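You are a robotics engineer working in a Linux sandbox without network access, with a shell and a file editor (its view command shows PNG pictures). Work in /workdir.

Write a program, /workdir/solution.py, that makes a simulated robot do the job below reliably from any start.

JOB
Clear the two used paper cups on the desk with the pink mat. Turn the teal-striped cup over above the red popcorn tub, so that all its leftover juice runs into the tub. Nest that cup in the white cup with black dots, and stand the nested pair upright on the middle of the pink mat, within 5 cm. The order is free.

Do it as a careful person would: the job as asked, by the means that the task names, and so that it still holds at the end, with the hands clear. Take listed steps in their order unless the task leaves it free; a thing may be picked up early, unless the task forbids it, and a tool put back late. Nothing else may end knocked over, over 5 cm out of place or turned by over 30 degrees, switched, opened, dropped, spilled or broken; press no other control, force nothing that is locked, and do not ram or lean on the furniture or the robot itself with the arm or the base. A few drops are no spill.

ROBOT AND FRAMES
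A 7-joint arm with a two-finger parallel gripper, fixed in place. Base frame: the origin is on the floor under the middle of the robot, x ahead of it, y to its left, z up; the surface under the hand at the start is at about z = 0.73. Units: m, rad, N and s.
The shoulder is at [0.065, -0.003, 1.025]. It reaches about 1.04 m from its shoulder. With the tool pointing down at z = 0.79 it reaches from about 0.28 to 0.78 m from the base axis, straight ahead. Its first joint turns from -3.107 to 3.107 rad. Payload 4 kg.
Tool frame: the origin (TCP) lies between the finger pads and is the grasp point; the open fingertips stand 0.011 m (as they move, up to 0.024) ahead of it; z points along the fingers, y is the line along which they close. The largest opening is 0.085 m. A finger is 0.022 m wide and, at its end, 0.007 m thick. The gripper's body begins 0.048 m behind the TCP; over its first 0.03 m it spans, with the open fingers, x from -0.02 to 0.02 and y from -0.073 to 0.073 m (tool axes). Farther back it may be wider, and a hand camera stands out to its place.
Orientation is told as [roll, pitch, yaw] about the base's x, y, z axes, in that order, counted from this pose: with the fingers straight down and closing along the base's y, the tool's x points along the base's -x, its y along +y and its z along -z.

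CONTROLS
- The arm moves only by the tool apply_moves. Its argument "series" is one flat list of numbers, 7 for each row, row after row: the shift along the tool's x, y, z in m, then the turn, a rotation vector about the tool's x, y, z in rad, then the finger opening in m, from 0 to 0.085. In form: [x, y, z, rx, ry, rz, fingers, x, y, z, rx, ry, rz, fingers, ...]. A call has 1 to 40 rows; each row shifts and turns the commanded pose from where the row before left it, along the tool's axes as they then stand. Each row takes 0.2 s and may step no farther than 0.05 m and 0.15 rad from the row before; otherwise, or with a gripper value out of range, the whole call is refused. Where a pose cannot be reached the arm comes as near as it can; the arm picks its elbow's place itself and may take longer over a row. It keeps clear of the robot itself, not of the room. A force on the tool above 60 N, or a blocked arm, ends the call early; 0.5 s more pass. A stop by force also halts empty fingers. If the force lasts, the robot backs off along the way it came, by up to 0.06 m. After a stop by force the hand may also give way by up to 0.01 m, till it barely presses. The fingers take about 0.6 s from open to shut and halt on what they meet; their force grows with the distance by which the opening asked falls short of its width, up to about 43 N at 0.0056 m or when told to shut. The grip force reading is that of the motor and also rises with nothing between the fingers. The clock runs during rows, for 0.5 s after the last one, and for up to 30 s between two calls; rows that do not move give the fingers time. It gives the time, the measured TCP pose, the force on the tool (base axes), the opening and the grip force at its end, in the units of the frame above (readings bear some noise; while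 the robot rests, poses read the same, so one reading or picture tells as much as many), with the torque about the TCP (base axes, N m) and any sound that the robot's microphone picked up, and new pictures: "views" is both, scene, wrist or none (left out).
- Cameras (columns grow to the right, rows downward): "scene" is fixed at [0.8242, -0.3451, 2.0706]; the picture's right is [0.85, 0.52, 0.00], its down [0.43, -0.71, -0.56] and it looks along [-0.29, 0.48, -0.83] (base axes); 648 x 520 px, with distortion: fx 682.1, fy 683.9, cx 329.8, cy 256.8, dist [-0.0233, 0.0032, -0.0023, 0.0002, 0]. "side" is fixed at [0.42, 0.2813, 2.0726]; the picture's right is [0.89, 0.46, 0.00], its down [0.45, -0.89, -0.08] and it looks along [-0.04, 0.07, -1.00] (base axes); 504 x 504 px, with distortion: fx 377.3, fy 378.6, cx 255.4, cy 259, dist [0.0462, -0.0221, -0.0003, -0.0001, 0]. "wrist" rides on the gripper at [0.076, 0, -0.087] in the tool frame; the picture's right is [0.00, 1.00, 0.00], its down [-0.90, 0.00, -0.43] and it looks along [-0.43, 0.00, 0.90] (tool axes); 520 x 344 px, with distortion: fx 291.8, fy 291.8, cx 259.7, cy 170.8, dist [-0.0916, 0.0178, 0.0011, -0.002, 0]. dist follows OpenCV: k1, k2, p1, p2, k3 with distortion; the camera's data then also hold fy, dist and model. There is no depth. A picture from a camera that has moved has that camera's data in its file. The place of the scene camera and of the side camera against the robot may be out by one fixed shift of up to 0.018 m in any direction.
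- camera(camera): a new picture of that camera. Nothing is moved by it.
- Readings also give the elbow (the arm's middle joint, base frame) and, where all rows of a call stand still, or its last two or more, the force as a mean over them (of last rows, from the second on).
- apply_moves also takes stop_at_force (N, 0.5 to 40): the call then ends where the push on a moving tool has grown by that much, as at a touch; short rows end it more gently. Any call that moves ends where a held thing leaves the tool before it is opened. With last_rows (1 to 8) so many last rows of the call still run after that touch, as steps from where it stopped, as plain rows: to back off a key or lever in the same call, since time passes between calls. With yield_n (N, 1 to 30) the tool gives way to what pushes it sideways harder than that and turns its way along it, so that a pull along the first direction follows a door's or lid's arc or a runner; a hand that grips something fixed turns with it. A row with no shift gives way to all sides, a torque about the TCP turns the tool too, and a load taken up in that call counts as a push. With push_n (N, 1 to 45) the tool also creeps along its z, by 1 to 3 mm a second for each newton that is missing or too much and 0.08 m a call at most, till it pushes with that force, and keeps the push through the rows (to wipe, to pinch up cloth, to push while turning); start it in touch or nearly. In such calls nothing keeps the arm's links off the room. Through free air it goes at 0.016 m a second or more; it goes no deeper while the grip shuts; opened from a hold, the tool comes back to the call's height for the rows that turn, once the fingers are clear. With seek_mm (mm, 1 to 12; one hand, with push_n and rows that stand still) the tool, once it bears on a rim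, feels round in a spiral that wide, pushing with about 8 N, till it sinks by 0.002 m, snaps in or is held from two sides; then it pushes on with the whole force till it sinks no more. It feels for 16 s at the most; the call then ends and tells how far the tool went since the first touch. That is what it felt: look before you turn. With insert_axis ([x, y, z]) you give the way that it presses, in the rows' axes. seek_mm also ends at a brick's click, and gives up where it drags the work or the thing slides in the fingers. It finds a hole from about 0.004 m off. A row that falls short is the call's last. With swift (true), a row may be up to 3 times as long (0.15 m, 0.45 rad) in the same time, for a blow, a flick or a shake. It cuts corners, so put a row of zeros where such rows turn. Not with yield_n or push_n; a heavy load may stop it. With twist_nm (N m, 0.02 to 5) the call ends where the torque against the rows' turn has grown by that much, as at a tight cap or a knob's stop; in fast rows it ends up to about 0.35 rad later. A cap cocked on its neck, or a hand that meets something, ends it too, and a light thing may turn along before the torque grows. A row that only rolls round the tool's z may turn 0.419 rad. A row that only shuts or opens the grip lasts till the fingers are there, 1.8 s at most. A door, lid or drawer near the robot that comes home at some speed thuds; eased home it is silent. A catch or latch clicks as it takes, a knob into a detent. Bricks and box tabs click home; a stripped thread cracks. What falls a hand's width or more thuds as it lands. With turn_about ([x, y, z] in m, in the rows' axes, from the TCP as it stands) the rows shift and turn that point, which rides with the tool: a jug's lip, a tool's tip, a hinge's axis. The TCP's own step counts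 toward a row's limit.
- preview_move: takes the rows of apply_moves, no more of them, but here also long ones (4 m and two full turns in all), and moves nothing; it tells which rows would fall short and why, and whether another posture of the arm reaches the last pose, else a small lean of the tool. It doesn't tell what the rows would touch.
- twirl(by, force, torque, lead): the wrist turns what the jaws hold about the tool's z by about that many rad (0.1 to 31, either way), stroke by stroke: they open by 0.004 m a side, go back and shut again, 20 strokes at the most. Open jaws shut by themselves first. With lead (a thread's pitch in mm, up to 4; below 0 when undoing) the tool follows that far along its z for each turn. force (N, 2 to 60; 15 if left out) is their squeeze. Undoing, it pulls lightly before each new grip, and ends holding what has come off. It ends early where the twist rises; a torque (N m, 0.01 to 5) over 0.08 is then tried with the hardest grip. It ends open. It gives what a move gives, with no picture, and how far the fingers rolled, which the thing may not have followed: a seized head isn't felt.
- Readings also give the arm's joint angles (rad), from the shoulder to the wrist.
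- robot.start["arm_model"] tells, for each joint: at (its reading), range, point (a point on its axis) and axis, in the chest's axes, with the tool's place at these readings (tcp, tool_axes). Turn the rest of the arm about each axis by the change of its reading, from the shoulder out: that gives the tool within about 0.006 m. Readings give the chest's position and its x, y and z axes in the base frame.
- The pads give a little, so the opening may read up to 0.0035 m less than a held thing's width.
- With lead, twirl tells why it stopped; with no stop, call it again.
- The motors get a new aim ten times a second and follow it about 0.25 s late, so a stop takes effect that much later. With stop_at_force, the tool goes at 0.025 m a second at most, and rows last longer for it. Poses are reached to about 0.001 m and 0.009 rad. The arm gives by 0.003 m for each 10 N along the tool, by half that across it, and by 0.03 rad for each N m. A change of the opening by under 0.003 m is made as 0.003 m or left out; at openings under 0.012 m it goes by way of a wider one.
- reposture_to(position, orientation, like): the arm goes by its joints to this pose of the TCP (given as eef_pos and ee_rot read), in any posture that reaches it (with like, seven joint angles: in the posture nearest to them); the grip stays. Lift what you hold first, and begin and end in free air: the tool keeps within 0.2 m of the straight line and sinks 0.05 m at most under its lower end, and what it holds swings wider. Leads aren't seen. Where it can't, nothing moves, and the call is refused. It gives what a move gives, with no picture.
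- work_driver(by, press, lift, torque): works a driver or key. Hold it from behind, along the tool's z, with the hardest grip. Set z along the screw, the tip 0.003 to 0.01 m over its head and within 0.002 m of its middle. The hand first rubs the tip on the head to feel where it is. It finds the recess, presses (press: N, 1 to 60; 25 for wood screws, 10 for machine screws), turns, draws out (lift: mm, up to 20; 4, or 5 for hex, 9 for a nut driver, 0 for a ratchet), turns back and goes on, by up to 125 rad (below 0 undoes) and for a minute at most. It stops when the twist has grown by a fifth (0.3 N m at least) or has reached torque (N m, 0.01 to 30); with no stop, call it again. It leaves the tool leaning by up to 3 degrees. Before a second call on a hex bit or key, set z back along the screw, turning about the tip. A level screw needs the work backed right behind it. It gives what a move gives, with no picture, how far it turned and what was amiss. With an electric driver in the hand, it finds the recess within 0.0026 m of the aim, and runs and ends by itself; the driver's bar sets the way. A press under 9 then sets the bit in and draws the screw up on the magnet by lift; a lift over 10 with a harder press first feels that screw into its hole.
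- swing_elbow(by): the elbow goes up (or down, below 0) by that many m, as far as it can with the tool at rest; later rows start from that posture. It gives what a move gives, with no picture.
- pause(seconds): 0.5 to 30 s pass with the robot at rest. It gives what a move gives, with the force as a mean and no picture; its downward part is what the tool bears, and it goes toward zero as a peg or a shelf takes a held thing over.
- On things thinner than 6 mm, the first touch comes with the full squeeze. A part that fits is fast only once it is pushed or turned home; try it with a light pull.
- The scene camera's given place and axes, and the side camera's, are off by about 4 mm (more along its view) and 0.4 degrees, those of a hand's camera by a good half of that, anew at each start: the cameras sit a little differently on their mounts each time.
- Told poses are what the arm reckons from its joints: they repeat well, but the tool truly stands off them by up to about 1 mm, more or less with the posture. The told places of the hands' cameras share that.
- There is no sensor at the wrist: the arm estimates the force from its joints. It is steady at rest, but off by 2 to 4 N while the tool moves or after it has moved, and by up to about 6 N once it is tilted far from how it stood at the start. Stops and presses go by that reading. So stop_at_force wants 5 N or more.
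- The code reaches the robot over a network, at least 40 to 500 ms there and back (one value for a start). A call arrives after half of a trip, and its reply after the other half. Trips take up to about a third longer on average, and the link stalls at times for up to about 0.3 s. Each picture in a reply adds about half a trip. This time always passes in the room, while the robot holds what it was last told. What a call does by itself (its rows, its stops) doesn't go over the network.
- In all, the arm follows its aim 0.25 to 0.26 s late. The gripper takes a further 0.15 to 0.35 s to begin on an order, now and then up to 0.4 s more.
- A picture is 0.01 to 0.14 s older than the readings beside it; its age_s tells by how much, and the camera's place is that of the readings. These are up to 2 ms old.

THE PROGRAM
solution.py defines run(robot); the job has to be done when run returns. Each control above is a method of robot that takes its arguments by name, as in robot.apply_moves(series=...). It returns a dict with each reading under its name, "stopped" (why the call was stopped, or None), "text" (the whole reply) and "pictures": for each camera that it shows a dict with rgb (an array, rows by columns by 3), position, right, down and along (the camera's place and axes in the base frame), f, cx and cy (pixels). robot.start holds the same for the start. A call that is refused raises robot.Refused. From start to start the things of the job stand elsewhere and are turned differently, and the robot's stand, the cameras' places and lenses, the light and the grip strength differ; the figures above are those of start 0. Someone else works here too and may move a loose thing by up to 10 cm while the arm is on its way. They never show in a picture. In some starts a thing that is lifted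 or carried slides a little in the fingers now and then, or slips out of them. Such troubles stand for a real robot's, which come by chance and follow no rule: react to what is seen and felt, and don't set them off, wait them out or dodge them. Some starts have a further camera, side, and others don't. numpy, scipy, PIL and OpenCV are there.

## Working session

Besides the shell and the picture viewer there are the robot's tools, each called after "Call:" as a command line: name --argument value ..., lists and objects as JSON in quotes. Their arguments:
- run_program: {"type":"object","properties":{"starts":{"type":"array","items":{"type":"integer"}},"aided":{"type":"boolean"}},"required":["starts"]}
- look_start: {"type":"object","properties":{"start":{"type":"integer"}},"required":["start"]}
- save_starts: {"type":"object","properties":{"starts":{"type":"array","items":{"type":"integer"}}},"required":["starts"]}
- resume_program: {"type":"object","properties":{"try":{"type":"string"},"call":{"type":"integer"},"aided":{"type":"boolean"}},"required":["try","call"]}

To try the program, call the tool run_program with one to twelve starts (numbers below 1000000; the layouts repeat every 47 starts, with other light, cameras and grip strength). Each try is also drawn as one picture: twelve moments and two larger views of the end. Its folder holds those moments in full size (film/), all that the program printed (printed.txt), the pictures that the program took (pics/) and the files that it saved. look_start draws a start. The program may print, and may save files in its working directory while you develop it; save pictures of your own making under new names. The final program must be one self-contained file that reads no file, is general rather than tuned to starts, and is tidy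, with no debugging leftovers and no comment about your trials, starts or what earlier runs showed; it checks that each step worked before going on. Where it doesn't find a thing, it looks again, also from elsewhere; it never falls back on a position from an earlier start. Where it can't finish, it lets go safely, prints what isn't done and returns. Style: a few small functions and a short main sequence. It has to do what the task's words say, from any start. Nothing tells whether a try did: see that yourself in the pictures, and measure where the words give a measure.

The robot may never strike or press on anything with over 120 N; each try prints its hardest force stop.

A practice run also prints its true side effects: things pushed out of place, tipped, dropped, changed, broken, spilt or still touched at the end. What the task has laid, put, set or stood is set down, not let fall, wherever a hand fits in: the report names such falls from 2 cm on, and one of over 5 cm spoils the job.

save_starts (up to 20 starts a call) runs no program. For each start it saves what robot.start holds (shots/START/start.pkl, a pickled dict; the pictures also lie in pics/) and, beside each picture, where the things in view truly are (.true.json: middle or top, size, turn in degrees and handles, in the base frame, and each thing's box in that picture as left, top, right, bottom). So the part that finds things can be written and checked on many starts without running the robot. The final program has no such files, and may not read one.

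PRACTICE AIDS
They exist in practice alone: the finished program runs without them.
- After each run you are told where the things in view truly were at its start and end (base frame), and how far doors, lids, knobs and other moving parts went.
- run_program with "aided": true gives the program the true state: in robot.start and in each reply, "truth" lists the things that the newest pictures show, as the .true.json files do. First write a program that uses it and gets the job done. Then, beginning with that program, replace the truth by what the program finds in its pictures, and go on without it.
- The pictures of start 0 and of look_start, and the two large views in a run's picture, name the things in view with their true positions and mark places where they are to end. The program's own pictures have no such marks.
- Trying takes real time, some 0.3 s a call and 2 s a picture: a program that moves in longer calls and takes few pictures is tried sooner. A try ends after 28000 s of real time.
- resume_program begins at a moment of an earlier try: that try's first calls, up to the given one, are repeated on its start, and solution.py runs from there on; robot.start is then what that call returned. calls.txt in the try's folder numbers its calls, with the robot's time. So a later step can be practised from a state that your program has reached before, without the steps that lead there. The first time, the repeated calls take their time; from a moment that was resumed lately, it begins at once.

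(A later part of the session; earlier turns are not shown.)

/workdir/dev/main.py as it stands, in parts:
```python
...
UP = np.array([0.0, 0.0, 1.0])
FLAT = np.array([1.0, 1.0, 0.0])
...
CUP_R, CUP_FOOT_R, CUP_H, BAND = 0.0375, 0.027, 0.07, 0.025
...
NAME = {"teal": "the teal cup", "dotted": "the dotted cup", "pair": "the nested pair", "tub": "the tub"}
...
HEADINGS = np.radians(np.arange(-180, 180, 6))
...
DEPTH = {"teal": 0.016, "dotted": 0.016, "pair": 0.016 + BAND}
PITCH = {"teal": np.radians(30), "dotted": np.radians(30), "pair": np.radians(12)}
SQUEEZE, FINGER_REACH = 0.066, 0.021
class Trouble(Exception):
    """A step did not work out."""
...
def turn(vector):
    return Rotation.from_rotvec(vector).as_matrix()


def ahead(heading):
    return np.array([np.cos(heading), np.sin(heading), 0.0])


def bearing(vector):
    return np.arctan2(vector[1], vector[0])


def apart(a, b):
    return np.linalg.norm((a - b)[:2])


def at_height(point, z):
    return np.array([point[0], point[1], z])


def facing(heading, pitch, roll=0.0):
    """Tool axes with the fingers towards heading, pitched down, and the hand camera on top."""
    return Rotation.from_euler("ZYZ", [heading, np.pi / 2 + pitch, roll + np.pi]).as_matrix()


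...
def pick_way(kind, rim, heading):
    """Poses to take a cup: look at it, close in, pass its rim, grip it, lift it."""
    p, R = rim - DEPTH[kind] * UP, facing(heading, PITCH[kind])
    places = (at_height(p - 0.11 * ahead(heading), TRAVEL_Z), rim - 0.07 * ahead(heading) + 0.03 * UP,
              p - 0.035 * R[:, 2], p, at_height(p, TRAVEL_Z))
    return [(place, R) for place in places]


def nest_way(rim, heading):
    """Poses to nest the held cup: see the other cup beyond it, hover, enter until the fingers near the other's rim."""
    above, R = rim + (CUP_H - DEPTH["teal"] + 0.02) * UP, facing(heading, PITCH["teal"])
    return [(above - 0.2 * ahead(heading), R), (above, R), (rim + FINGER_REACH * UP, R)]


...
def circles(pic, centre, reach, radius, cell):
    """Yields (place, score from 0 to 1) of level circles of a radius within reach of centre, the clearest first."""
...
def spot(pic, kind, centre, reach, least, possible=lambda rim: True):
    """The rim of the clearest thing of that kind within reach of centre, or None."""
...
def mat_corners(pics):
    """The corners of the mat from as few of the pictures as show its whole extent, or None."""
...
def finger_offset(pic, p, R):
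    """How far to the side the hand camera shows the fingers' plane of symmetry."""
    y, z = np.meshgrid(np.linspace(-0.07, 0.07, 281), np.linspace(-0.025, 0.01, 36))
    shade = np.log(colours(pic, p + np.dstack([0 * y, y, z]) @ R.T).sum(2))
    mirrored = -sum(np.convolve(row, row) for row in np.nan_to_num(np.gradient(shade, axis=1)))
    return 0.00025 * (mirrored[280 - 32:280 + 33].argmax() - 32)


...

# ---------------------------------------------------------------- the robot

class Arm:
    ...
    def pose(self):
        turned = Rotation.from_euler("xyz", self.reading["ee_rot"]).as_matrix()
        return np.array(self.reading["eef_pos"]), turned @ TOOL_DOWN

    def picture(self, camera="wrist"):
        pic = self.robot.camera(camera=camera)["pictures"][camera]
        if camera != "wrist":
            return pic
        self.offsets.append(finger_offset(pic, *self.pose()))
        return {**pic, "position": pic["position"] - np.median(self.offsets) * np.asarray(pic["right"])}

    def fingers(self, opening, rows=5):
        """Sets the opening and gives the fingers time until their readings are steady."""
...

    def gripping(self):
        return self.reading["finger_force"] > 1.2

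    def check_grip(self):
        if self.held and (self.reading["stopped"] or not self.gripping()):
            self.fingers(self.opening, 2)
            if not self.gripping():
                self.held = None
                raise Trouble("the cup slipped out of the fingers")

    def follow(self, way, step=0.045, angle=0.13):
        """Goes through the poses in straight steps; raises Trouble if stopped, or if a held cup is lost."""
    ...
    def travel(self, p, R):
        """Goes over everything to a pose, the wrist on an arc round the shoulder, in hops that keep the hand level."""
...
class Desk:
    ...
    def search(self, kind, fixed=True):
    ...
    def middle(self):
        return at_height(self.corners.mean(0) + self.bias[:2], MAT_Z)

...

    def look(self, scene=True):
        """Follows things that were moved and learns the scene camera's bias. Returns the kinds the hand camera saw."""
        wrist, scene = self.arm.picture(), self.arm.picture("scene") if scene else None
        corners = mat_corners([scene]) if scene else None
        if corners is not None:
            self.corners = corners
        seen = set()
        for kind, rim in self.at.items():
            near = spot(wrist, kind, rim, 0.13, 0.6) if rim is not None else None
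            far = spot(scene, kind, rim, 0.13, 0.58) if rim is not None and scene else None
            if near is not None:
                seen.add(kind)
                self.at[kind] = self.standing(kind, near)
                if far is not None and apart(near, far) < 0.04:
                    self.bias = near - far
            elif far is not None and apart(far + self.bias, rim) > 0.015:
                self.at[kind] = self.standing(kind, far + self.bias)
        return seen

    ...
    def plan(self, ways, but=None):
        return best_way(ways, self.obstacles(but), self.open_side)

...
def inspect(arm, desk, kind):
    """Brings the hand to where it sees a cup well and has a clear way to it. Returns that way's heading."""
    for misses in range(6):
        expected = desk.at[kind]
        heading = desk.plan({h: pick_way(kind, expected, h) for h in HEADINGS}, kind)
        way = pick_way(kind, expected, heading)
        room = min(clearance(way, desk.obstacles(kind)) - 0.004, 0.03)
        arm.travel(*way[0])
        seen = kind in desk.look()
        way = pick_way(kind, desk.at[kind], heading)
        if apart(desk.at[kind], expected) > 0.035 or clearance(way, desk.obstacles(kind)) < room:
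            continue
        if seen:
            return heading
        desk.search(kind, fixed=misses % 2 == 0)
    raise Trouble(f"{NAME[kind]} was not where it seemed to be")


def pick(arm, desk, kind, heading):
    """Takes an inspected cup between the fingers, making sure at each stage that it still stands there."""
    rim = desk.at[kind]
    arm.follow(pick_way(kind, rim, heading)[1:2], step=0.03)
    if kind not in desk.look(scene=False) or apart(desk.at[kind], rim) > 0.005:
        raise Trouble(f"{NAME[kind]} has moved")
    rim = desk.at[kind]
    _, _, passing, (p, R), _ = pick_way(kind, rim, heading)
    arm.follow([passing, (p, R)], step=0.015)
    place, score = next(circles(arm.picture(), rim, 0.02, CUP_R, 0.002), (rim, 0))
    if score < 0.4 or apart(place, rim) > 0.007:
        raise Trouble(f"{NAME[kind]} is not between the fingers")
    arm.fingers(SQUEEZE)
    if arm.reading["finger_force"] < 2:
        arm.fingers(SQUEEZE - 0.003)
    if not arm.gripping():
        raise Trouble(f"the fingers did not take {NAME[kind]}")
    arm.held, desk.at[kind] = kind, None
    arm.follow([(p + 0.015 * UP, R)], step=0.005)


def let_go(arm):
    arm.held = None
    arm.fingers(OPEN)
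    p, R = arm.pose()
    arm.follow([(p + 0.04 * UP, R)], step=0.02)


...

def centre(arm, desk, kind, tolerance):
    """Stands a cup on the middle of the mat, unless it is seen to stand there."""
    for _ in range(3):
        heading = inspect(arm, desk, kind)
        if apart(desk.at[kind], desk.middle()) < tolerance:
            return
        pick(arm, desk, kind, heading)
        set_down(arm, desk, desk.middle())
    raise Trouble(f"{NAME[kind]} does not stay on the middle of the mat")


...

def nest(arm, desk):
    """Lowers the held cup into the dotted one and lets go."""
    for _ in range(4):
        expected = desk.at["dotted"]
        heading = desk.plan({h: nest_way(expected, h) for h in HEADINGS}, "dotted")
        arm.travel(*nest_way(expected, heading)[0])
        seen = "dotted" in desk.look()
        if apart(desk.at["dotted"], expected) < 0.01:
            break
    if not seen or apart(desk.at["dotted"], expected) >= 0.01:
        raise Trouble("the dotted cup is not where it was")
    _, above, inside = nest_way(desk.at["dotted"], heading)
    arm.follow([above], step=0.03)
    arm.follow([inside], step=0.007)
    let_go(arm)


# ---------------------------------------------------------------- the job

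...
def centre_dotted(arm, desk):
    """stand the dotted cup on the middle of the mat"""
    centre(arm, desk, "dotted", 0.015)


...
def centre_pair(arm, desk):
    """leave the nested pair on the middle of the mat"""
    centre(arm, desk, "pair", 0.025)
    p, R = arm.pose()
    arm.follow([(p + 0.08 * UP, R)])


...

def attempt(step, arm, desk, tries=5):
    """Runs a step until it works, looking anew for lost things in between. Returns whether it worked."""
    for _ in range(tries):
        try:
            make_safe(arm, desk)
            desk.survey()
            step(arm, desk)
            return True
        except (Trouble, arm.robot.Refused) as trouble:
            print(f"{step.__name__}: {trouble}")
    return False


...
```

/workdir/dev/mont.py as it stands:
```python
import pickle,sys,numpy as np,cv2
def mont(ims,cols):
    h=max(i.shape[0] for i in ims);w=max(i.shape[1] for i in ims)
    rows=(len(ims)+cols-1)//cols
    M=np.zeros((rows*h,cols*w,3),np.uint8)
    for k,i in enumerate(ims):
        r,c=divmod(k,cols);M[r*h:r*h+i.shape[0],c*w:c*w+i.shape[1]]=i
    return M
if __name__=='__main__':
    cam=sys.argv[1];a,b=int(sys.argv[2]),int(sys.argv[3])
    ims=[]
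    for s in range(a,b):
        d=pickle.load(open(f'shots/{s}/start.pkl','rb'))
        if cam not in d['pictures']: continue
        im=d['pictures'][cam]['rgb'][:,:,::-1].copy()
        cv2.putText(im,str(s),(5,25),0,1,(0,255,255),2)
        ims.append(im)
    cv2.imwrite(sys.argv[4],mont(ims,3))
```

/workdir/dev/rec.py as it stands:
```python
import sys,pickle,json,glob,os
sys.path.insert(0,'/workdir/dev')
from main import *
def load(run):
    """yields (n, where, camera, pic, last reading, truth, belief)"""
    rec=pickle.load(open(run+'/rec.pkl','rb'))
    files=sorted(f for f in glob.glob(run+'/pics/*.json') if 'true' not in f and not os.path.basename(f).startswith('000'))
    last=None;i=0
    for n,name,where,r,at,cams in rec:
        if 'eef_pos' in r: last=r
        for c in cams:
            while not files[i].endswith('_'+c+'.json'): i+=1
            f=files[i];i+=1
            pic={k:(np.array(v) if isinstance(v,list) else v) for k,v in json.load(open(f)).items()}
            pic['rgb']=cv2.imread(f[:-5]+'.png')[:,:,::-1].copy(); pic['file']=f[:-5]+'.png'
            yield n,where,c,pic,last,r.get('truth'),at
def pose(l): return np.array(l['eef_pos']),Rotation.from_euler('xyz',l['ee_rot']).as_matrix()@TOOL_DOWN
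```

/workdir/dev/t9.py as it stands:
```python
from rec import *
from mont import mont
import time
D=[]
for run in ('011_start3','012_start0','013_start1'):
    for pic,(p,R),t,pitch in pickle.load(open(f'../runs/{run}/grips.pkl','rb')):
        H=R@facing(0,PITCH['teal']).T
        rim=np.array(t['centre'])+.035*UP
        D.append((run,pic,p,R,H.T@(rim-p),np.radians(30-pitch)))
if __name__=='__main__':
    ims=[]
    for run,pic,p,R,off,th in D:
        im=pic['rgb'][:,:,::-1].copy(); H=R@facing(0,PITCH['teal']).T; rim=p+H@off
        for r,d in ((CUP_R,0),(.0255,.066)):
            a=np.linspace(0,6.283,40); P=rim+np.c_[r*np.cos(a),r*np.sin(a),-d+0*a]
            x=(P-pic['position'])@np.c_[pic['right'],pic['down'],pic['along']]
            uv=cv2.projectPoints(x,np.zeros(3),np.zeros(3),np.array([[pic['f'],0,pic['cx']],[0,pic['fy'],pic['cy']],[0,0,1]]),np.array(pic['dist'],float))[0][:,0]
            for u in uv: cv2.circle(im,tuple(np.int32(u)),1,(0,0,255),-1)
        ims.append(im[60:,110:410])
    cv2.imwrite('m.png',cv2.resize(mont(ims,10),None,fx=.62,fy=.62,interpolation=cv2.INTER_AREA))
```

```bash
cd /workdir/dev && cat > t11.py <<'E'
from t9 import *
def test(name,pic,p,R,true):
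    H=R@facing(0,PITCH['teal']).T
    level={**pic,'position':H.T@(pic['position']-p),**{k:H.T@pic[k] for k in ('right','down','along')}}
    o='%s true %s'%(name,np.round(1000*true))
    for r in (.024,.025,.026):
        f,s=next(circles(level,(DEPTH['teal']-.066)*UP,.03,r,.0015))
        o+=' | %s %.2f'%(np.round(1000*(f-true)[:2]),s)
    print(o)
for run,pic,p,R,off,th in D[:20]:
    test(run+' %3.0f'%np.degrees(th),pic,p,R,off-.066*turn([0,th,0])[:,2])
for run in ('010_start0','010_start1','010_start2'):
  offs=[]
  for n,w,c,pic,l,T,at in load('../runs/'+run):
    if c!='wrist' or not l: continue
    p,R=pose(l); offs.append(finger_offset(pic,p,R)); pic['position']=pic['position']-np.median(offs)*pic['right']
    if 'nest/look' in w:
        t=min(T,key=lambda t:np.linalg.norm(t['centre']-p)); H=R@facing(0,PITCH['teal']).T
        test(run+' t%d'%t['tilt'],pic,p,R,H.T@(t['centre']-p)-.031*turn([0,np.radians(t['tilt']*(t['tilt']>9)),0])[:,2])
E
python3 t11.py
```

```text
011_start3   0 true [ -3.  -0. -50.] | [ 4. -3.] 0.74 | [1. 0.] 0.75 | [3. 0.] 0.74
011_start3  18 true [-12.  -0. -40.] | [18. -9.] 0.42 | [18. -9.] 0.40 | [20. -7.] 0.37
011_start3 -18 true [ 15.  -1. -50.] | [-1.  1.] 0.87 | [-1.  1.] 0.87 | [2. 1.] 0.93
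011_start3  10 true [-15.   0. -58.] | [ 0. -0.] 0.54 | [-1. -0.] 0.52 | [-1.  1.] 0.49
011_start3 -10 true [ 16.   0. -61.] | [-3. -0.] 0.93 | [-3. -0.] 0.94 | [-3. -0.] 0.92
011_start3  24 true [-13.   1. -49.] | [ 32. -17.] 0.37 | [ 34. -19.] 0.37 | [ 35. -20.] 0.37
011_start3 -25 true [ 27.  -0. -53.] | [-3.  0.] 0.87 | [-3. -1.] 0.86 | [2. 0.] 0.91
011_start3   0 true [  4.  -1. -41.] | [0. 4.] 0.83 | [2. 5.] 0.82 | [3. 1.] 0.86
011_start3  -6 true [  4.   0. -51.] | [-2.  1.] 0.85 | [ 1. -0.] 0.93 | [ 1. -0.] 0.95
011_start3   6 true [-12.  -0. -49.] | [ 3. -1.] 0.62 | [2. 0.] 0.63 | [2. 0.] 0.61
012_start0   0 true [ 11.  -0. -50.] | [-3.  3.] 0.71 | [-5.  3.] 0.69 | [1. 0.] 0.78
012_start0  18 true [ -9.  -0. -41.] | [21. -4.] 0.51 | [21. -3.] 0.50 | [23. -3.] 0.49
012_start0 -18 true [ 21.  -0. -48.] | [2. 5.] 0.59 | [-1.  0.] 0.64 | [-1.  0.] 0.68
012_start0  10 true [-11.   0. -58.] | [ 1. -0.] 0.52 | [ 7. -3.] 0.52 | [ 7. -3.] 0.51
012_start0 -10 true [ 22.   0. -57.] | [-6.  3.] 0.71 | [-7.  3.] 0.72 | [-3.  1.] 0.71
012_start0  24 true [-14.  -0. -51.] | [29. -3.] 0.48 | [30.  3.] 0.47 | [30.  3.] 0.50
012_start0 -25 true [ 26.   0. -54.] | [-4.  1.] 0.57 | [-2.  1.] 0.62 | [-2.  1.] 0.63
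012_start0   0 true [  5.  -0. -42.] | [-2.  2.] 0.65 | [-0.  3.] 0.69 | [-0.  3.] 0.69
012_start0  -6 true [  7.  -0. -49.] | [-3.  2.] 0.70 | [-3.  2.] 0.72 | [-3.  2.] 0.71
012_start0   6 true [ -4.  -0. -51.] | [4. 2.] 0.55 | [2. 0.] 0.61 | [2. 0.] 0.62
010_start0 t0 true [  5.  -1. -51.] | [-2.  4.] 0.79 | [-0. -0.] 0.83 | [-0. -2.] 0.87
010_start1 t3 true [  4.   1. -49.] | [-3.  6.] 0.77 | [-1.  2.] 0.80 | [-1.  2.] 0.84
010_start1 t18 true [ -4.  -1. -40.] | [26. -2.] 0.42 | [26. -2.] 0.40 | [5. 4.] 0.41
010_start2 t1 true [  4.   3. -50.] | [ 0. -4.] 0.79 | [-1. -3.] 0.83 | [-1. -3.] 0.84
```

```bash
cd /workdir && python3 - <<'E'
s=open('dev/main.py').read()
def rep(a,b):
    global s
    assert s.count(a)==1, a
    s=s.replace(a,b)
rep('''    p, R = rim - DEPTH[kind] * UP, facing(heading, PITCH[kind])
''','''    p, R = rim - DEPTH[kind] * UP + 0.002 * ahead(heading), facing(heading, PITCH[kind])
''')
rep('''# ---------------------------------------------------------------- the robot
''','''def held_offset(pic, p):
    """How far the held, empty cup stands off the TCP, from its rim and its floor; None if it hangs askew."""
    top = p + DEPTH["teal"] * UP
    rim, _ = next(circles(pic, top, 0.02, CUP_R - 0.0015, 0.0015), (top, 0))
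    floor, score = next(circles(pic, top - (CUP_H - 0.004) * UP, 0.03, CUP_FOOT_R - 0.001, 0.0015), (top, 0))
    if score > 0.56 and apart(rim, floor) < 0.012:
        return ((rim + 2 * floor) / 3 - p) * FLAT


# ---------------------------------------------------------------- the robot
''')
rep('''    def gripping(self):
        return self.reading["finger_force"] > 1.2

    def check_grip(self):
        if self.held and (self.reading["stopped"] or not self.gripping()):
            self.fingers(self.opening, 2)
            if not self.gripping():
                self.held = None
                raise Trouble("the cup slipped out of the fingers")
''','''    def squeeze(self, rows=2):
        """Holds on, closing a little further if the grip is slack. Returns whether there is a cup in the fingers."""
        for opening in (SQUEEZE, SQUEEZE - 0.003, SQUEEZE - 0.006):
            if opening <= self.opening:
                self.fingers(opening, rows)
                if self.reading["finger_force"] > 2:
                    return True
        return self.reading["finger_force"] > 1

    def check_grip(self):
        if self.held and (self.reading["stopped"] or self.reading["finger_force"] < 2) and not self.squeeze():
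            self.held = None
            raise Trouble("the cup slipped out of the fingers")
''')
rep('''    arm.fingers(SQUEEZE)
    if arm.reading["finger_force"] < 2:
        arm.fingers(SQUEEZE - 0.003)
    if not arm.gripping():
''','''    if not arm.squeeze(rows=5):
''')
rep('apart(desk.at[kind], rim) > 0.005:','apart(desk.at[kind], rim) > 0.008:')
rep('''    place, score = next(circles(arm.picture(), rim, 0.02, CUP_R, 0.002), (rim, 0))
    if score < 0.4 or apart(place, rim) > 0.007:''','''    place, score = next(circles(arm.picture(), rim, 0.02, CUP_R - 0.001, 0.003), (rim, 0))
    if score < 0.35 or apart(place, rim) > 0.01:''')
rep('spot(wrist, kind, rim, 0.13, 0.6)','spot(wrist, kind, rim, 0.13, 0.45)')
rep('apart(far + self.bias, rim) > 0.015','apart(far + self.bias, rim) > 0.025')
rep('''    centre(arm, desk, "dotted", 0.015)''','''    centre(arm, desk, "dotted")''')
rep('''    centre(arm, desk, "pair", 0.025)''','''    centre(arm, desk, "pair")''')
rep('def centre(arm, desk, kind, tolerance):','def centre(arm, desk, kind):')
rep('desk.middle()) < tolerance:','desk.middle()) < 0.025:')
a=s.index('def nest(arm'); b=s.index('# ---------------------------------------------------------------- the job')
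s=s[:a]+'''def sight_dotted(arm, desk):
    """Brings the held cup to where the dotted one is seen beyond it. Returns the heading for nesting."""
    for _ in range(3):
        expected = desk.at["dotted"]
        heading = desk.plan({h: nest_way(expected, h) for h in HEADINGS}, "dotted")
        arm.travel(*nest_way(expected, heading)[0])
        if "dotted" in desk.look() and apart(desk.at["dotted"], expected) < 0.01:
            return heading
    desk.at["dotted"] = None
    raise Trouble("the dotted cup is not where it was")


def nest(arm, desk):
    """Lowers the held cup into the dotted one, allowing for how it sits in the fingers, and lets go."""
    heading = sight_dotted(arm, desk)
    _, (above, R), (inside, _) = nest_way(desk.at["dotted"], heading)
    for places, step in (([above], 0.03), ([above, inside], 0.007)):
        offset = held_offset(arm.picture(), arm.pose()[0])
        if offset is None:
            raise Trouble("the teal cup has tipped in the fingers")
        arm.follow([(place - offset, R) for place in places], step=step)
    let_go(arm)


'''+s[b:]
rep('def attempt(step, arm, desk, tries=5):','def attempt(step, arm, desk, tries=8):')
open('dev/main.py','w').write(s)
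E
cd dev; cat > t12.py <<'E'
from t9 import *
for run,pic,p,R,off,th in D[:20]:
    H=R@facing(0,PITCH['teal']).T
    level={**pic,'position':H.T@(pic['position']-p),**{k:H.T@pic[k] for k in ('right','down','along')}}
    o=held_offset(level,np.zeros(3))
    print(run,'%3.0f'%np.degrees(th),np.round(1000*off),np.round(1000*(off-.044*turn([0,th,0])[:,2]))[:2],None if o is None else np.round(1000*o[:2]))
for run in ('010_start0','010_start1','010_start2','010_start3'):
  offs=[];o=[];fp=[]
  for n,w,c,pic,l,T,at in load('../runs/'+run):
    if c!='wrist' or not l: continue
    p,R=pose(l); offs.append(finger_offset(pic,p,R)); pic['position']=pic['position']-np.median(offs)*pic['right']
    if w.endswith('pick/picture'):
        rim=min((r for r in at.values() if r is not None),key=lambda r:apart(r,p))
        f,s=next(circles(pic,rim,.02,CUP_R-.001,.003)); o.append('%.0f/%.2f'%(1000*apart(f,rim),s))
    for k,ti in (('teal',0),('dotted',2)):
        cups=[np.array(t['centre']) for t in T if t['name']=='treat cup']
        r=spot(pic,k,at_height(p+.15*ahead(bearing(R[:,2])),.802),.45,.35,lambda r:min([9]+[apart(r,c) for c in cups])>.03)
        if r is not None: fp.append((n,k,np.round(r[:2],2).tolist(),round(float(next(circles(pic,r,.005,CUP_R,.003))[1]),2)))
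  print(run,o,fp)
E
python3 t12.py
```

```text
011_start3   0 [-3. -0. 16.] [-3. -0.] [-3.  2.]
011_start3  18 [ 8. -0. 23.] [-6. -0.] None
011_start3 -18 [-6. -1. 12.] [ 8. -1.] None
011_start3  10 [-4.  0.  7.] [-12.   0.] None
011_start3 -10 [5. 0. 4.] [12.  0.] None
011_start3  24 [14.  1. 12.] [-4.  1.] None
011_start3 -25 [-1. -0.  7.] [17. -0.] None
011_start3   0 [ 4. -1. 25.] [ 4. -1.] [8. 0.]
011_start3  -6 [-3.  0. 14.] [2. 0.] None
011_start3   6 [-6. -0. 16.] [-10.  -0.] [-12.   2.]
012_start0   0 [11. -0. 16.] [11. -0.] [12.  0.]
012_start0  18 [11. -0. 22.] [-2. -0.] None
012_start0 -18 [ 0. -0. 15.] [14. -0.] None
012_start0  10 [0. 0. 7.] [-8.  0.] None
012_start0 -10 [11.  0.  8.] [18.  0.] [16. -1.]
012_start0  24 [13. -0. 10.] [-5. -0.] None
012_start0 -25 [-1.  0.  6.] [17.  0.] None
012_start0   0 [ 5. -0. 24.] [ 5. -0.] [7. 2.]
012_start0  -6 [ 1. -0. 16.] [ 5. -0.] [5. 0.]
012_start0   6 [ 3. -0. 15.] [-2. -0.] [-1. -2.]
010_start0 ['4/0.58', '3/0.59'] [(8, 'dotted', [0.52, 0.63], 0.38), (31, 'dotted', [0.34, 0.91], 0.5), (36, 'dotted', [0.51, 0.48], 0.39), (56, 'dotted', [0.6, 0.61], 0.38), (60, 'dotted', [0.59, 0.17], 0.36), (65, 'dotted', [0.15, 0.47], 0.37), (74, 'dotted', [0.32, 0.91], 0.51), (78, 'dotted', [0.32, 0.91], 0.51)]
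010_start1 ['3/0.56', '4/0.55'] [(8, 'dotted', [0.53, 0.59], 0.45), (11, 'dotted', [0.86, 0.48], 0.4), (18, 'dotted', [0.62, 0.63], 0.39), (36, 'dotted', [0.36, 0.89], 0.49), (56, 'dotted', [1.18, 0.55], 0.57), (58, 'dotted', [0.92, 0.41], 0.37), (61, 'dotted', [1.27, 0.42], 0.48), (66, 'dotted', [0.17, 0.44], 0.39), (71, 'dotted', [0.18, 0.43], 0.4), (74, 'dotted', [0.18, 0.43], 0.4), (83, 'dotted', [0.35, 0.87], 0.49), (87, 'dotted', [0.35, 0.87], 0.5)]
010_start2 ['0/0.52', '3/0.59'] [(9, 'dotted', [0.54, 0.67], 0.37), (16, 'dotted', [0.53, 0.66], 0.41), (37, 'dotted', [0.25, 0.91], 0.49), (42, 'dotted', [0.69, 0.0], 0.37), (56, 'dotted', [1.11, 0.49], 0.61), (60, 'dotted', [1.21, 0.35], 0.45), (65, 'dotted', [0.27, 0.86], 0.45), (74, 'dotted', [0.25, 0.9], 0.51), (78, 'dotted', [0.25, 0.9], 0.52)]
010_start3 ['3/0.54', '11/0.33'] [(29, 'dotted', [0.77, 0.41], 0.51), (32, 'dotted', [0.73, 0.39], 0.47), (36, 'dotted', [0.77, 0.41], 0.51), (39, 'dotted', [0.73, 0.39], 0.45), (45, 'dotted', [0.77, 0.41], 0.52), (48, 'dotted', [0.73, 0.39], 0.45), (52, 'dotted', [0.77, 0.41], 0.51), (55, 'dotted', [0.73, 0.39], 0.44), (59, 'dotted', [0.77, 0.41], 0.51), (62, 'dotted', [0.73, 0.39], 0.45)]
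```

```bash
cd /workdir && python3 - <<'E'
s=open('dev/main.py').read()
def rep(a,b):
    global s
    assert s.count(a)==1, a
    s=s.replace(a,b)
a=s.index('def held_offset('); b=s.index('# ---------------------------------------------------------------- the robot')
s=s[:a]+'''def close_circle(pic, centre, radius, cell):
    """Place and score of a circle so close to the camera that its apparent size is uncertain."""
    found = [next(circles(pic, centre, 0.025, radius * scale, cell), (centre, 0)) for scale in (0.93, 0.965, 1)]
    return max(found, key=lambda circle: circle[1])


def held_offset(pic, p):
    """How far the held, empty cup stands off the TCP, from its rim and its floor; None if it hangs askew."""
    rim, _ = close_circle(pic, p + DEPTH["teal"] * UP, CUP_R, 0.002)
    floor, score = close_circle(pic, p + (DEPTH["teal"] - CUP_H + 0.004) * UP, CUP_FOOT_R, 0.0015)
    if score > 0.57 and apart(rim, floor) < 0.012:
        return ((rim + 2 * floor) / 3 - p) * FLAT


'''+s[b:]
rep('''    place, score = next(circles(arm.picture(), rim, 0.02, CUP_R - 0.001, 0.003), (rim, 0))
''','''    place, score = close_circle(arm.picture(), rim, CUP_R, 0.003)
''')
rep('''    rim = desk.at[kind]
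    arm.follow(pick_way(kind, rim, heading)[1:2], step=0.03)
    if kind not in desk.look(scene=False) or apart(desk.at[kind], rim) > 0.008:
        raise Trouble(f"{NAME[kind]} has moved")
    rim = desk.at[kind]
''','''    expected = desk.at[kind]
    arm.follow(pick_way(kind, expected, heading)[1:2], step=0.03)
    rim = spot(arm.picture(), kind, expected, 0.03, 0.45)
    if rim is None or apart(rim, expected) > 0.008:
        raise Trouble(f"{NAME[kind]} has moved")
''')
rep('''    def look(self, scene=True):''','''    def look(self):''')
rep('''        wrist, scene = self.arm.picture(), self.arm.picture("scene") if scene else None
        corners = mat_corners([scene]) if scene else None
''','''        wrist, scene = self.arm.picture(), self.arm.picture("scene")
        corners = mat_corners([scene])
''')
rep('''        for kind, rim in self.at.items():
            near = spot(wrist, kind, rim, 0.13, 0.45) if rim is not None else None
            far = spot(scene, kind, rim, 0.13, 0.58) if rim is not None and scene else None
''','''        for kind, rim in self.at.items():
            if rim is None:
                continue
            near, far = spot(wrist, kind, rim, 0.13, 0.55), spot(scene, kind, rim, 0.13, 0.58)
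''')
open('dev/main.py','w').write(s)
E
cd dev; sed -i 's/f,s=next(circles(pic,rim,.02,CUP_R-.001,.003))/f,s=close_circle(pic,rim,CUP_R,.003)/; s/,.45,.35,lambda/,.45,.55,lambda/' t12.py; python3 t12.py; cd ..; cat dev/main.py dev/wrap.py > solution.py
```

```text
011_start3   0 [-3. -0. 16.] [-3. -0.] [-3.  1.]
011_start3  18 [ 8. -0. 23.] [-6. -0.] None
011_start3 -18 [-6. -1. 12.] [ 8. -1.] None
011_start3  10 [-4.  0.  7.] [-12.   0.] None
011_start3 -10 [5. 0. 4.] [12.  0.] None
011_start3  24 [14.  1. 12.] [-4.  1.] None
011_start3 -25 [-1. -0.  7.] [17. -0.] None
011_start3   0 [ 4. -1. 25.] [ 4. -1.] [8. 1.]
011_start3  -6 [-3.  0. 14.] [2. 0.] None
011_start3   6 [-6. -0. 16.] [-10.  -0.] [-12.   2.]
012_start0   0 [11. -0. 16.] [11. -0.] [12.  0.]
012_start0  18 [11. -0. 22.] [-2. -0.] None
012_start0 -18 [ 0. -0. 15.] [14. -0.] [16.  0.]
012_start0  10 [0. 0. 7.] [-8.  0.] None
012_start0 -10 [11.  0.  8.] [18.  0.] [18. -1.]
012_start0  24 [13. -0. 10.] [-5. -0.] None
012_start0 -25 [-1.  0.  6.] [17.  0.] None
012_start0   0 [ 5. -0. 24.] [ 5. -0.] [6. 2.]
012_start0  -6 [ 1. -0. 16.] [ 5. -0.] [8. 0.]
012_start0   6 [ 3. -0. 15.] [-2. -0.] [-0. -1.]
010_start0 ['4/0.61', '3/0.61'] []
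010_start1 ['3/0.57', '4/0.58'] [(56, 'dotted', [1.18, 0.55], 0.57)]
010_start2 ['3/0.56', '3/0.60'] [(56, 'dotted', [1.11, 0.49], 0.61)]
010_start3 ['6/0.62', '7/0.37'] []
```

Call:
run_program --starts '[3,4,5,6,7,8,9,10,11,12,13,14]' --aided true

```text
start 3: the program ran to its end; ended at 167 s after 120 calls; force stops 0; side effects: none; picture: runs/014_start3/film.png
truly, at the start (base frame, m): treat cup middle [0.473, -0.132, 0.765], turned 79.0 degrees; popcorn tub middle [0.382, -0.438, 0.785], turned 13.0 degrees; treat cup middle [0.65, -0.306, 0.765], turned -167.0 degrees; pink desk mat middle [0.495, 0.279, 0.731], turned -179.0 degrees
truly, at the end (base frame, m): treat cup middle [0.493, 0.274, 0.793], turned 120.0 degrees; popcorn tub middle [0.382, -0.438, 0.785], turned 13.0 degrees; treat cup middle [0.493, 0.274, 0.768], turned -33.0 degrees; pink desk mat middle [0.495, 0.279, 0.731], turned -178.0 degrees
centre_dotted: the dotted cup has moved
Done.

start 4: the program ran to its end; ended at 192 s after 129 calls; force stops 0; side effects: none; picture: runs/014_start4/film.png
truly, at the start (base frame, m): treat cup middle [0.331, 0.148, 0.765], turned 12.0 degrees; popcorn tub middle [0.605, -0.03, 0.785], turned 41.0 degrees; treat cup middle [0.538, 0.32, 0.765], turned -140.0 degrees; pink desk mat middle [0.18, 0.619, 0.731], turned 47.0 degrees
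truly, at the end (base frame, m): treat cup middle [0.172, 0.63, 0.793], turned 26.0 degrees; popcorn tub middle [0.605, -0.03, 0.785], turned 41.0 degrees; treat cup middle [0.172, 0.63, 0.768], turned -122.0 degrees; pink desk mat middle [0.18, 0.619, 0.731], turned 47.0 degrees
centre_dotted: the dotted cup has moved
empty_and_nest: the teal cup has tipped in the fingers
Done.

start 5: the program ran to its end; ended at 456 s after 232 calls; force stops 0; side effects: treat cup tipped; picture: runs/014_start5/film.png
truly, at the start (base frame, m): treat cup middle [0.632, 0.354, 0.765], turned -88.0 degrees; popcorn tub middle [0.583, 0.089, 0.785], turned -120.0 degrees; treat cup middle [0.471, 0.373, 0.765], turned -87.0 degrees; pink desk mat middle [0.145, 0.654, 0.731], turned 47.0 degrees
truly, at the end (base frame, m): treat cup middle [0.412, 0.339, 0.762], turned -3.0 degrees; popcorn tub middle [0.583, 0.089, 0.785], turned -120.0 degrees; treat cup middle [0.147, 0.66, 0.768], turned -68.0 degrees; pink desk mat middle [0.145, 0.654, 0.731], turned 47.0 degrees
empty_and_nest: the cup slipped out of the fingers
empty_and_nest: the teal cup is nowhere to be seen standing
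empty_and_nest: the teal cup is nowhere to be seen standing
empty_and_nest: the teal cup is nowhere to be seen standing
empty_and_nest: the teal cup is nowhere to be seen standing
empty_and_nest: the teal cup is nowhere to be seen standing
empty_and_nest: the teal cup is nowhere to be seen standing
empty_and_nest: the teal cup is nowhere to be seen standing
Not done: pour the juice into the tub and nest the teal cup in the dotted one; leave the nested pair on the middle of the mat

start 6: the program ran to its end; ended at 151 s after 82 calls; force stops 0; side effects: none; picture: runs/014_start6/film.png
truly, at the start (base frame, m): treat cup middle [0.422, 0.125, 0.765], turned -96.0 degrees; popcorn tub middle [0.539, -0.004, 0.785], turned 103.0 degrees; treat cup middle [0.603, 0.281, 0.765], turned -171.0 degrees; pink desk mat middle [0.145, 0.654, 0.731], turned 47.0 degrees
truly, at the end (base frame, m): treat cup middle [0.139, 0.66, 0.792], turned 59.0 degrees; popcorn tub middle [0.539, -0.004, 0.785], turned 103.0 degrees; treat cup middle [0.14, 0.66, 0.768], turned -124.0 degrees; pink desk mat middle [0.145, 0.654, 0.731], turned 47.0 degrees
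Done.

start 7: the program ran to its end; ended at 176 s after 117 calls; force stops 0; side effects: none; picture: runs/014_start7/film.png
truly, at the start (base frame, m): treat cup middle [0.501, 0.327, 0.765], turned -94.0 degrees; popcorn tub middle [0.536, 0.102, 0.785], turned -88.0 degrees; treat cup middle [0.762, 0.319, 0.765], turned 18.0 degrees; pink desk mat middle [0.216, 0.654, 0.731], turned 47.0 degrees
truly, at the end (base frame, m): treat cup middle [0.211, 0.657, 0.794], turned 13.0 degrees; popcorn tub middle [0.536, 0.102, 0.785], turned -88.0 degrees; treat cup middle [0.212, 0.657, 0.768], turned 90.0 degrees; pink desk mat middle [0.216, 0.654, 0.731], turned 47.0 degrees
empty_and_nest: the teal cup has tipped in the fingers
Done.

start 8: the program ran to its end; ended at 118 s after 80 calls; force stops 0; side effects: none; picture: runs/014_start8/film.png
truly, at the start (base frame, m): treat cup middle [0.528, -0.038, 0.765], turned 24.0 degrees; popcorn tub middle [0.705, 0.166, 0.785], turned 141.0 degrees; treat cup middle [0.609, 0.299, 0.765], turned -167.0 degrees; pink desk mat middle [0.216, 0.583, 0.731], turned 47.0 degrees
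truly, at the end (base frame, m): treat cup middle [0.2, 0.593, 0.792], turned 65.0 degrees; popcorn tub middle [0.705, 0.166, 0.785], turned 141.0 degrees; treat cup middle [0.2, 0.593, 0.768], turned -67.0 degrees; pink desk mat middle [0.216, 0.583, 0.731], turned 47.0 degrees
Done.

start 9: the program ran to its end; ended at 396 s after 222 calls; force stops 0; side effects: treat cup tipped; picture: runs/014_start9/film.png
truly, at the start (base frame, m): treat cup middle [0.502, 0.273, 0.765], turned -61.0 degrees; popcorn tub middle [0.562, 0.077, 0.785], turned -48.0 degrees; treat cup middle [0.754, 0.229, 0.765], turned -132.0 degrees; pink desk mat middle [0.18, 0.619, 0.731], turned 47.0 degrees
truly, at the end (base frame, m): treat cup middle [0.32, 0.382, 0.765], turned 27.0 degrees; popcorn tub middle [0.562, 0.077, 0.785], turned -48.0 degrees; treat cup middle [0.167, 0.622, 0.768], turned -107.0 degrees; pink desk mat middle [0.18, 0.619, 0.731], turned 47.0 degrees
empty_and_nest: the cup slipped out of the fingers
empty_and_nest: the teal cup is nowhere to be seen standing
empty_and_nest: the teal cup is nowhere to be seen standing
empty_and_nest: the teal cup is nowhere to be seen standing
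empty_and_nest: the teal cup is nowhere to be seen standing
empty_and_nest: the teal cup is nowhere to be seen standing
empty_and_nest: the teal cup is nowhere to be seen standing
empty_and_nest: the teal cup is nowhere to be seen standing
Not done: pour the juice into the tub and nest the teal cup in the dotted one; leave the nested pair on the middle of the mat

start 10: the program ran to its end; ended at 869 s after 342 calls; force stops 0; side effects: treat cup tipped; picture: runs/014_start10/film.png
truly, at the start (base frame, m): treat cup middle [0.45, 0.259, 0.765], turned 5.0 degrees; popcorn tub middle [0.714, 0.194, 0.785], turned -101.0 degrees; treat cup middle [0.627, 0.462, 0.765], turned 38.0 degrees; pink desk mat middle [0.216, 0.654, 0.731], turned 47.0 degrees
truly, at the end (base frame, m): treat cup middle [0.45, 0.259, 0.765], turned 5.0 degrees; popcorn tub middle [0.714, 0.194, 0.785], turned -101.0 degrees; treat cup middle [0.311, 0.837, 0.765], turned 92.0 degrees; pink desk mat middle [0.216, 0.654, 0.731], turned 47.0 degrees
centre_dotted: the cup slipped out of the fingers
centre_dotted: the dotted cup was not where it seemed to be
centre_dotted: the dotted cup was not where it seemed to be
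centre_dotted: the dotted cup was not where it seemed to be
centre_dotted: the dotted cup was not where it seemed to be
centre_dotted: the dotted cup was not where it seemed to be
centre_dotted: the dotted cup is nowhere to be seen standing
centre_dotted: the dotted cup was not where it seemed to be
Not done: stand the dotted cup on the middle of the mat; pour the juice into the tub and nest the teal cup in the dotted one; leave the nested pair on the middle of the mat

start 11: the program ran to its end; ended at 142 s after 82 calls; force stops 0; side effects: none; picture: runs/014_start11/film.png
truly, at the start (base frame, m): treat cup middle [0.501, 0.26, 0.765], turned -177.0 degrees; popcorn tub middle [0.582, 0.081, 0.785], turned 94.0 degrees; treat cup middle [0.626, 0.349, 0.765], turned -142.0 degrees; pink desk mat middle [0.18, 0.619, 0.731], turned 47.0 degrees
truly, at the end (base frame, m): treat cup middle [0.179, 0.618, 0.795], turned -52.0 degrees; popcorn tub middle [0.582, 0.081, 0.785], turned 94.0 degrees; treat cup middle [0.179, 0.618, 0.768], turned -142.0 degrees; pink desk mat middle [0.18, 0.619, 0.731], turned 47.0 degrees
Done.

start 12: the program ran to its end; ended at 113 s after 73 calls; force stops 0; side effects: none; picture: runs/014_start12/film.png
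truly, at the start (base frame, m): treat cup middle [0.409, 0.18, 0.765], turned 171.0 degrees; popcorn tub middle [0.598, 0.126, 0.785], turned 20.0 degrees; treat cup middle [0.668, 0.367, 0.765], turned 45.0 degrees; pink desk mat middle [0.216, 0.583, 0.731], turned 47.0 degrees
truly, at the end (base frame, m): treat cup middle [0.211, 0.585, 0.794], turned -156.0 degrees; popcorn tub middle [0.598, 0.126, 0.785], turned 20.0 degrees; treat cup middle [0.211, 0.585, 0.768], turned 125.0 degrees; pink desk mat middle [0.216, 0.583, 0.731], turned 47.0 degrees
Done.

start 13: the program ran to its end; ended at 420 s after 234 calls; force stops 0; side effects: treat cup tipped; picture: runs/014_start13/film.png
truly, at the start (base frame, m): treat cup middle [0.53, 0.423, 0.765], turned -29.0 degrees; popcorn tub middle [0.517, 0.158, 0.785], turned 113.0 degrees; treat cup middle [0.697, 0.312, 0.765], turned 114.0 degrees; pink desk mat middle [0.18, 0.689, 0.731], turned 47.0 degrees
truly, at the end (base frame, m): treat cup middle [0.454, 0.407, 0.762], turned -66.0 degrees; popcorn tub middle [0.517, 0.158, 0.785], turned 113.0 degrees; treat cup middle [0.171, 0.701, 0.768], turned 105.0 degrees; pink desk mat middle [0.18, 0.689, 0.731], turned 47.0 degrees
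empty_and_nest: the cup slipped out of the fingers
empty_and_nest: the teal cup is nowhere to be seen standing
empty_and_nest: the teal cup is nowhere to be seen standing
empty_and_nest: the teal cup is nowhere to be seen standing
empty_and_nest: the teal cup is nowhere to be seen standing
empty_and_nest: the teal cup is nowhere to be seen standing
empty_and_nest: the teal cup is nowhere to be seen standing
empty_and_nest: the teal cup is nowhere to be seen standing
Not done: pour the juice into the tub and nest the teal cup in the dotted one; leave the nested pair on the middle of the mat

start 14: the program ran to its end; ended at 163 s after 105 calls; force stops 0; side effects: none; picture: runs/014_start14/film.png
truly, at the start (base frame, m): treat cup middle [0.414, 0.16, 0.765], turned 85.0 degrees; popcorn tub middle [0.656, 0.067, 0.785], turned -49.0 degrees; treat cup middle [0.728, 0.561, 0.765], turned 108.0 degrees; pink desk mat middle [0.216, 0.583, 0.731], turned 47.0 degrees
truly, at the end (base frame, m): treat cup middle [0.208, 0.587, 0.791], turned 115.0 degrees; popcorn tub middle [0.656, 0.067, 0.785], turned -49.0 degrees; treat cup middle [0.208, 0.587, 0.768], turned 166.0 degrees; pink desk mat middle [0.216, 0.583, 0.731], turned 47.0 degrees
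empty_and_nest: the teal cup has tipped in the fingers
Done.
```

```bash
cd /workdir && cat > dev/ev.py <<'E'
import pickle,sys,numpy as np,re
for run in sys.argv[1:]:
    L=open(run+'/trace.txt').read().split('\n'); prev=None; t0=None; out=[]; last=None
    for l in L:
        m=re.search(r' t([\d.]+) (\[.*?\]) w([\d.]+) f([\d.]+).* H(\[.*?\])/(\d+)',l)
        if m:
            H=np.array(eval(m[5])); t=float(m[1])
            if prev is None: t0=t; out.append('\n   grip t%.0f H%s f%s:'%(t,m[5],m[4]))
            elif np.abs(H-prev).max()>=4 or 'STOP' in l or '##' in l:
                w=l.split(' ')[1].split('/'); out.append('#%s[+%.0f..%.0fs %s z%.2f H%s/%s w%s f%s%s]'%(l.split(' ')[0],last-t0,t-t0,'/'.join(w[-3:]),eval(m[2])[2],m[5].replace(' ',''),m[6],m[3],m[4],' STOP'*('STOP' in l)))
            prev=H; last=t
        elif ' H[' not in l and prev is not None:
            out.append('end +%.0f'%(last-t0)); prev=None
    print(run,' '.join(out))
E
python3 dev/ev.py runs/014_start{3,4,5,6,7,8,9,10,11,12,13,14}
```

```text
runs/014_start3 
   grip t41 H[7, -1, -20] f4.4: end +17 
   grip t74 H[0, 0, -19] f5.1: end +7 
   grip t101 H[3, 0, -20] f5.4: #103[+47..50s empty_and_nest/nest/follow z0.83 H[6,0,-2]/18 w65.9 f0.7 STOP] end +54
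runs/014_start4 
   grip t70 H[3, 0, -19] f5.6: end +10 
   grip t104 H[3, 0, -20] f5.4: end +50 
   grip t170 H[3, 0, -20] f5.8: end +10
runs/014_start5 
   grip t33 H[-1, 0, -20] f6.5: end +11 
   grip t68 H[-1, -1, -20] f6.3: #69[+67..69s sight_dotted/travel/swing z0.94 H[-48,17,-183]/82 w65.7 f0.1 STOP] #71[+69..71s check_grip/squeeze/fingers z0.94 H[-36,31,-183]/82 w65.7 f0.0] end +76
runs/014_start6 
   grip t29 H[-1, 1, -20] f6.3: end +12 
   grip t74 H[-1, 0, -20] f5.0: end +62
runs/014_start7 
   grip t21 H[-1, 0, -20] f6.3: end +11 
   grip t62 H[-1, 0, -20] f6.0: end +69 
   grip t153 H[0, 0, -18] f5.5: end +11
runs/014_start8 
   grip t22 H[1, 2, -19] f4.7: end +16 
   grip t62 H[1, 1, -20] f6.0: #55[+23..31s empty_and_nest/pour/follow z0.92 H[2,2,-20]/0 w68.0 f6.6] #59[+32..35s sight_dotted/travel/swing z0.94 H[4,1,-16]/3 w67.6 f3.7] end +43
runs/014_start9 
   grip t28 H[0, 0, -18] f5.9: end +11 
   grip t68 H[1, 0, -20] f5.1: #57[+32..40s empty_and_nest/pour/follow z0.92 H[3,4,-18]/9 w68.3 f4.1] #62[+44..45s sight_dotted/travel/swing z0.94 H[-51,-19,-180]/82 w66.3 f0.1 STOP] end +50
runs/014_start10 
   grip t24 H[1, 0, -20] f5.7: #19[+2..5s set_down/travel/swing z0.95 H[45,70,-184]/82 w65.9 f0.1 STOP] #21[+5..7s check_grip/squeeze/fingers z0.95 H[165,150,-183]/82 w65.9 f0.0] #23[+7..9s check_grip/squeeze/fingers z0.95 H[186,154,-185]/82 w63.3 f0.0] end +13
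runs/014_start11 
   grip t30 H[0, 1, -20] f5.6: end +11 
   grip t73 H[-1, 1, -20] f5.9: end +56
runs/014_start12 
   grip t21 H[1, 1, -20] f6.0: end +12 
   grip t57 H[1, 1, -20] f6.2: end +42
runs/014_start13 
   grip t33 H[0, 0, -19] f5.1: end +16 
   grip t70 H[-1, 0, -21] f6.1: #72[+60..62s sight_dotted/travel/swing z0.95 H[-42,-37,-186]/82 w65.9 f0.0 STOP] end +68
runs/014_start14 
   grip t24 H[4, -1, -19] f5.7: end +13 
   grip t62 H[4, 1, -19] f5.3: #53[+32..35s sight_dotted/travel/swing z0.94 H[4,0,-14]/4 w67.7 f3.9 STOP] #56[+37..39s sight_dotted/travel/swing z0.94 H[8,1,-8]/14 w66.8 f1.5 STOP] end +54 
   grip t136 H[2, 0, -20] f4.3: end +13
```

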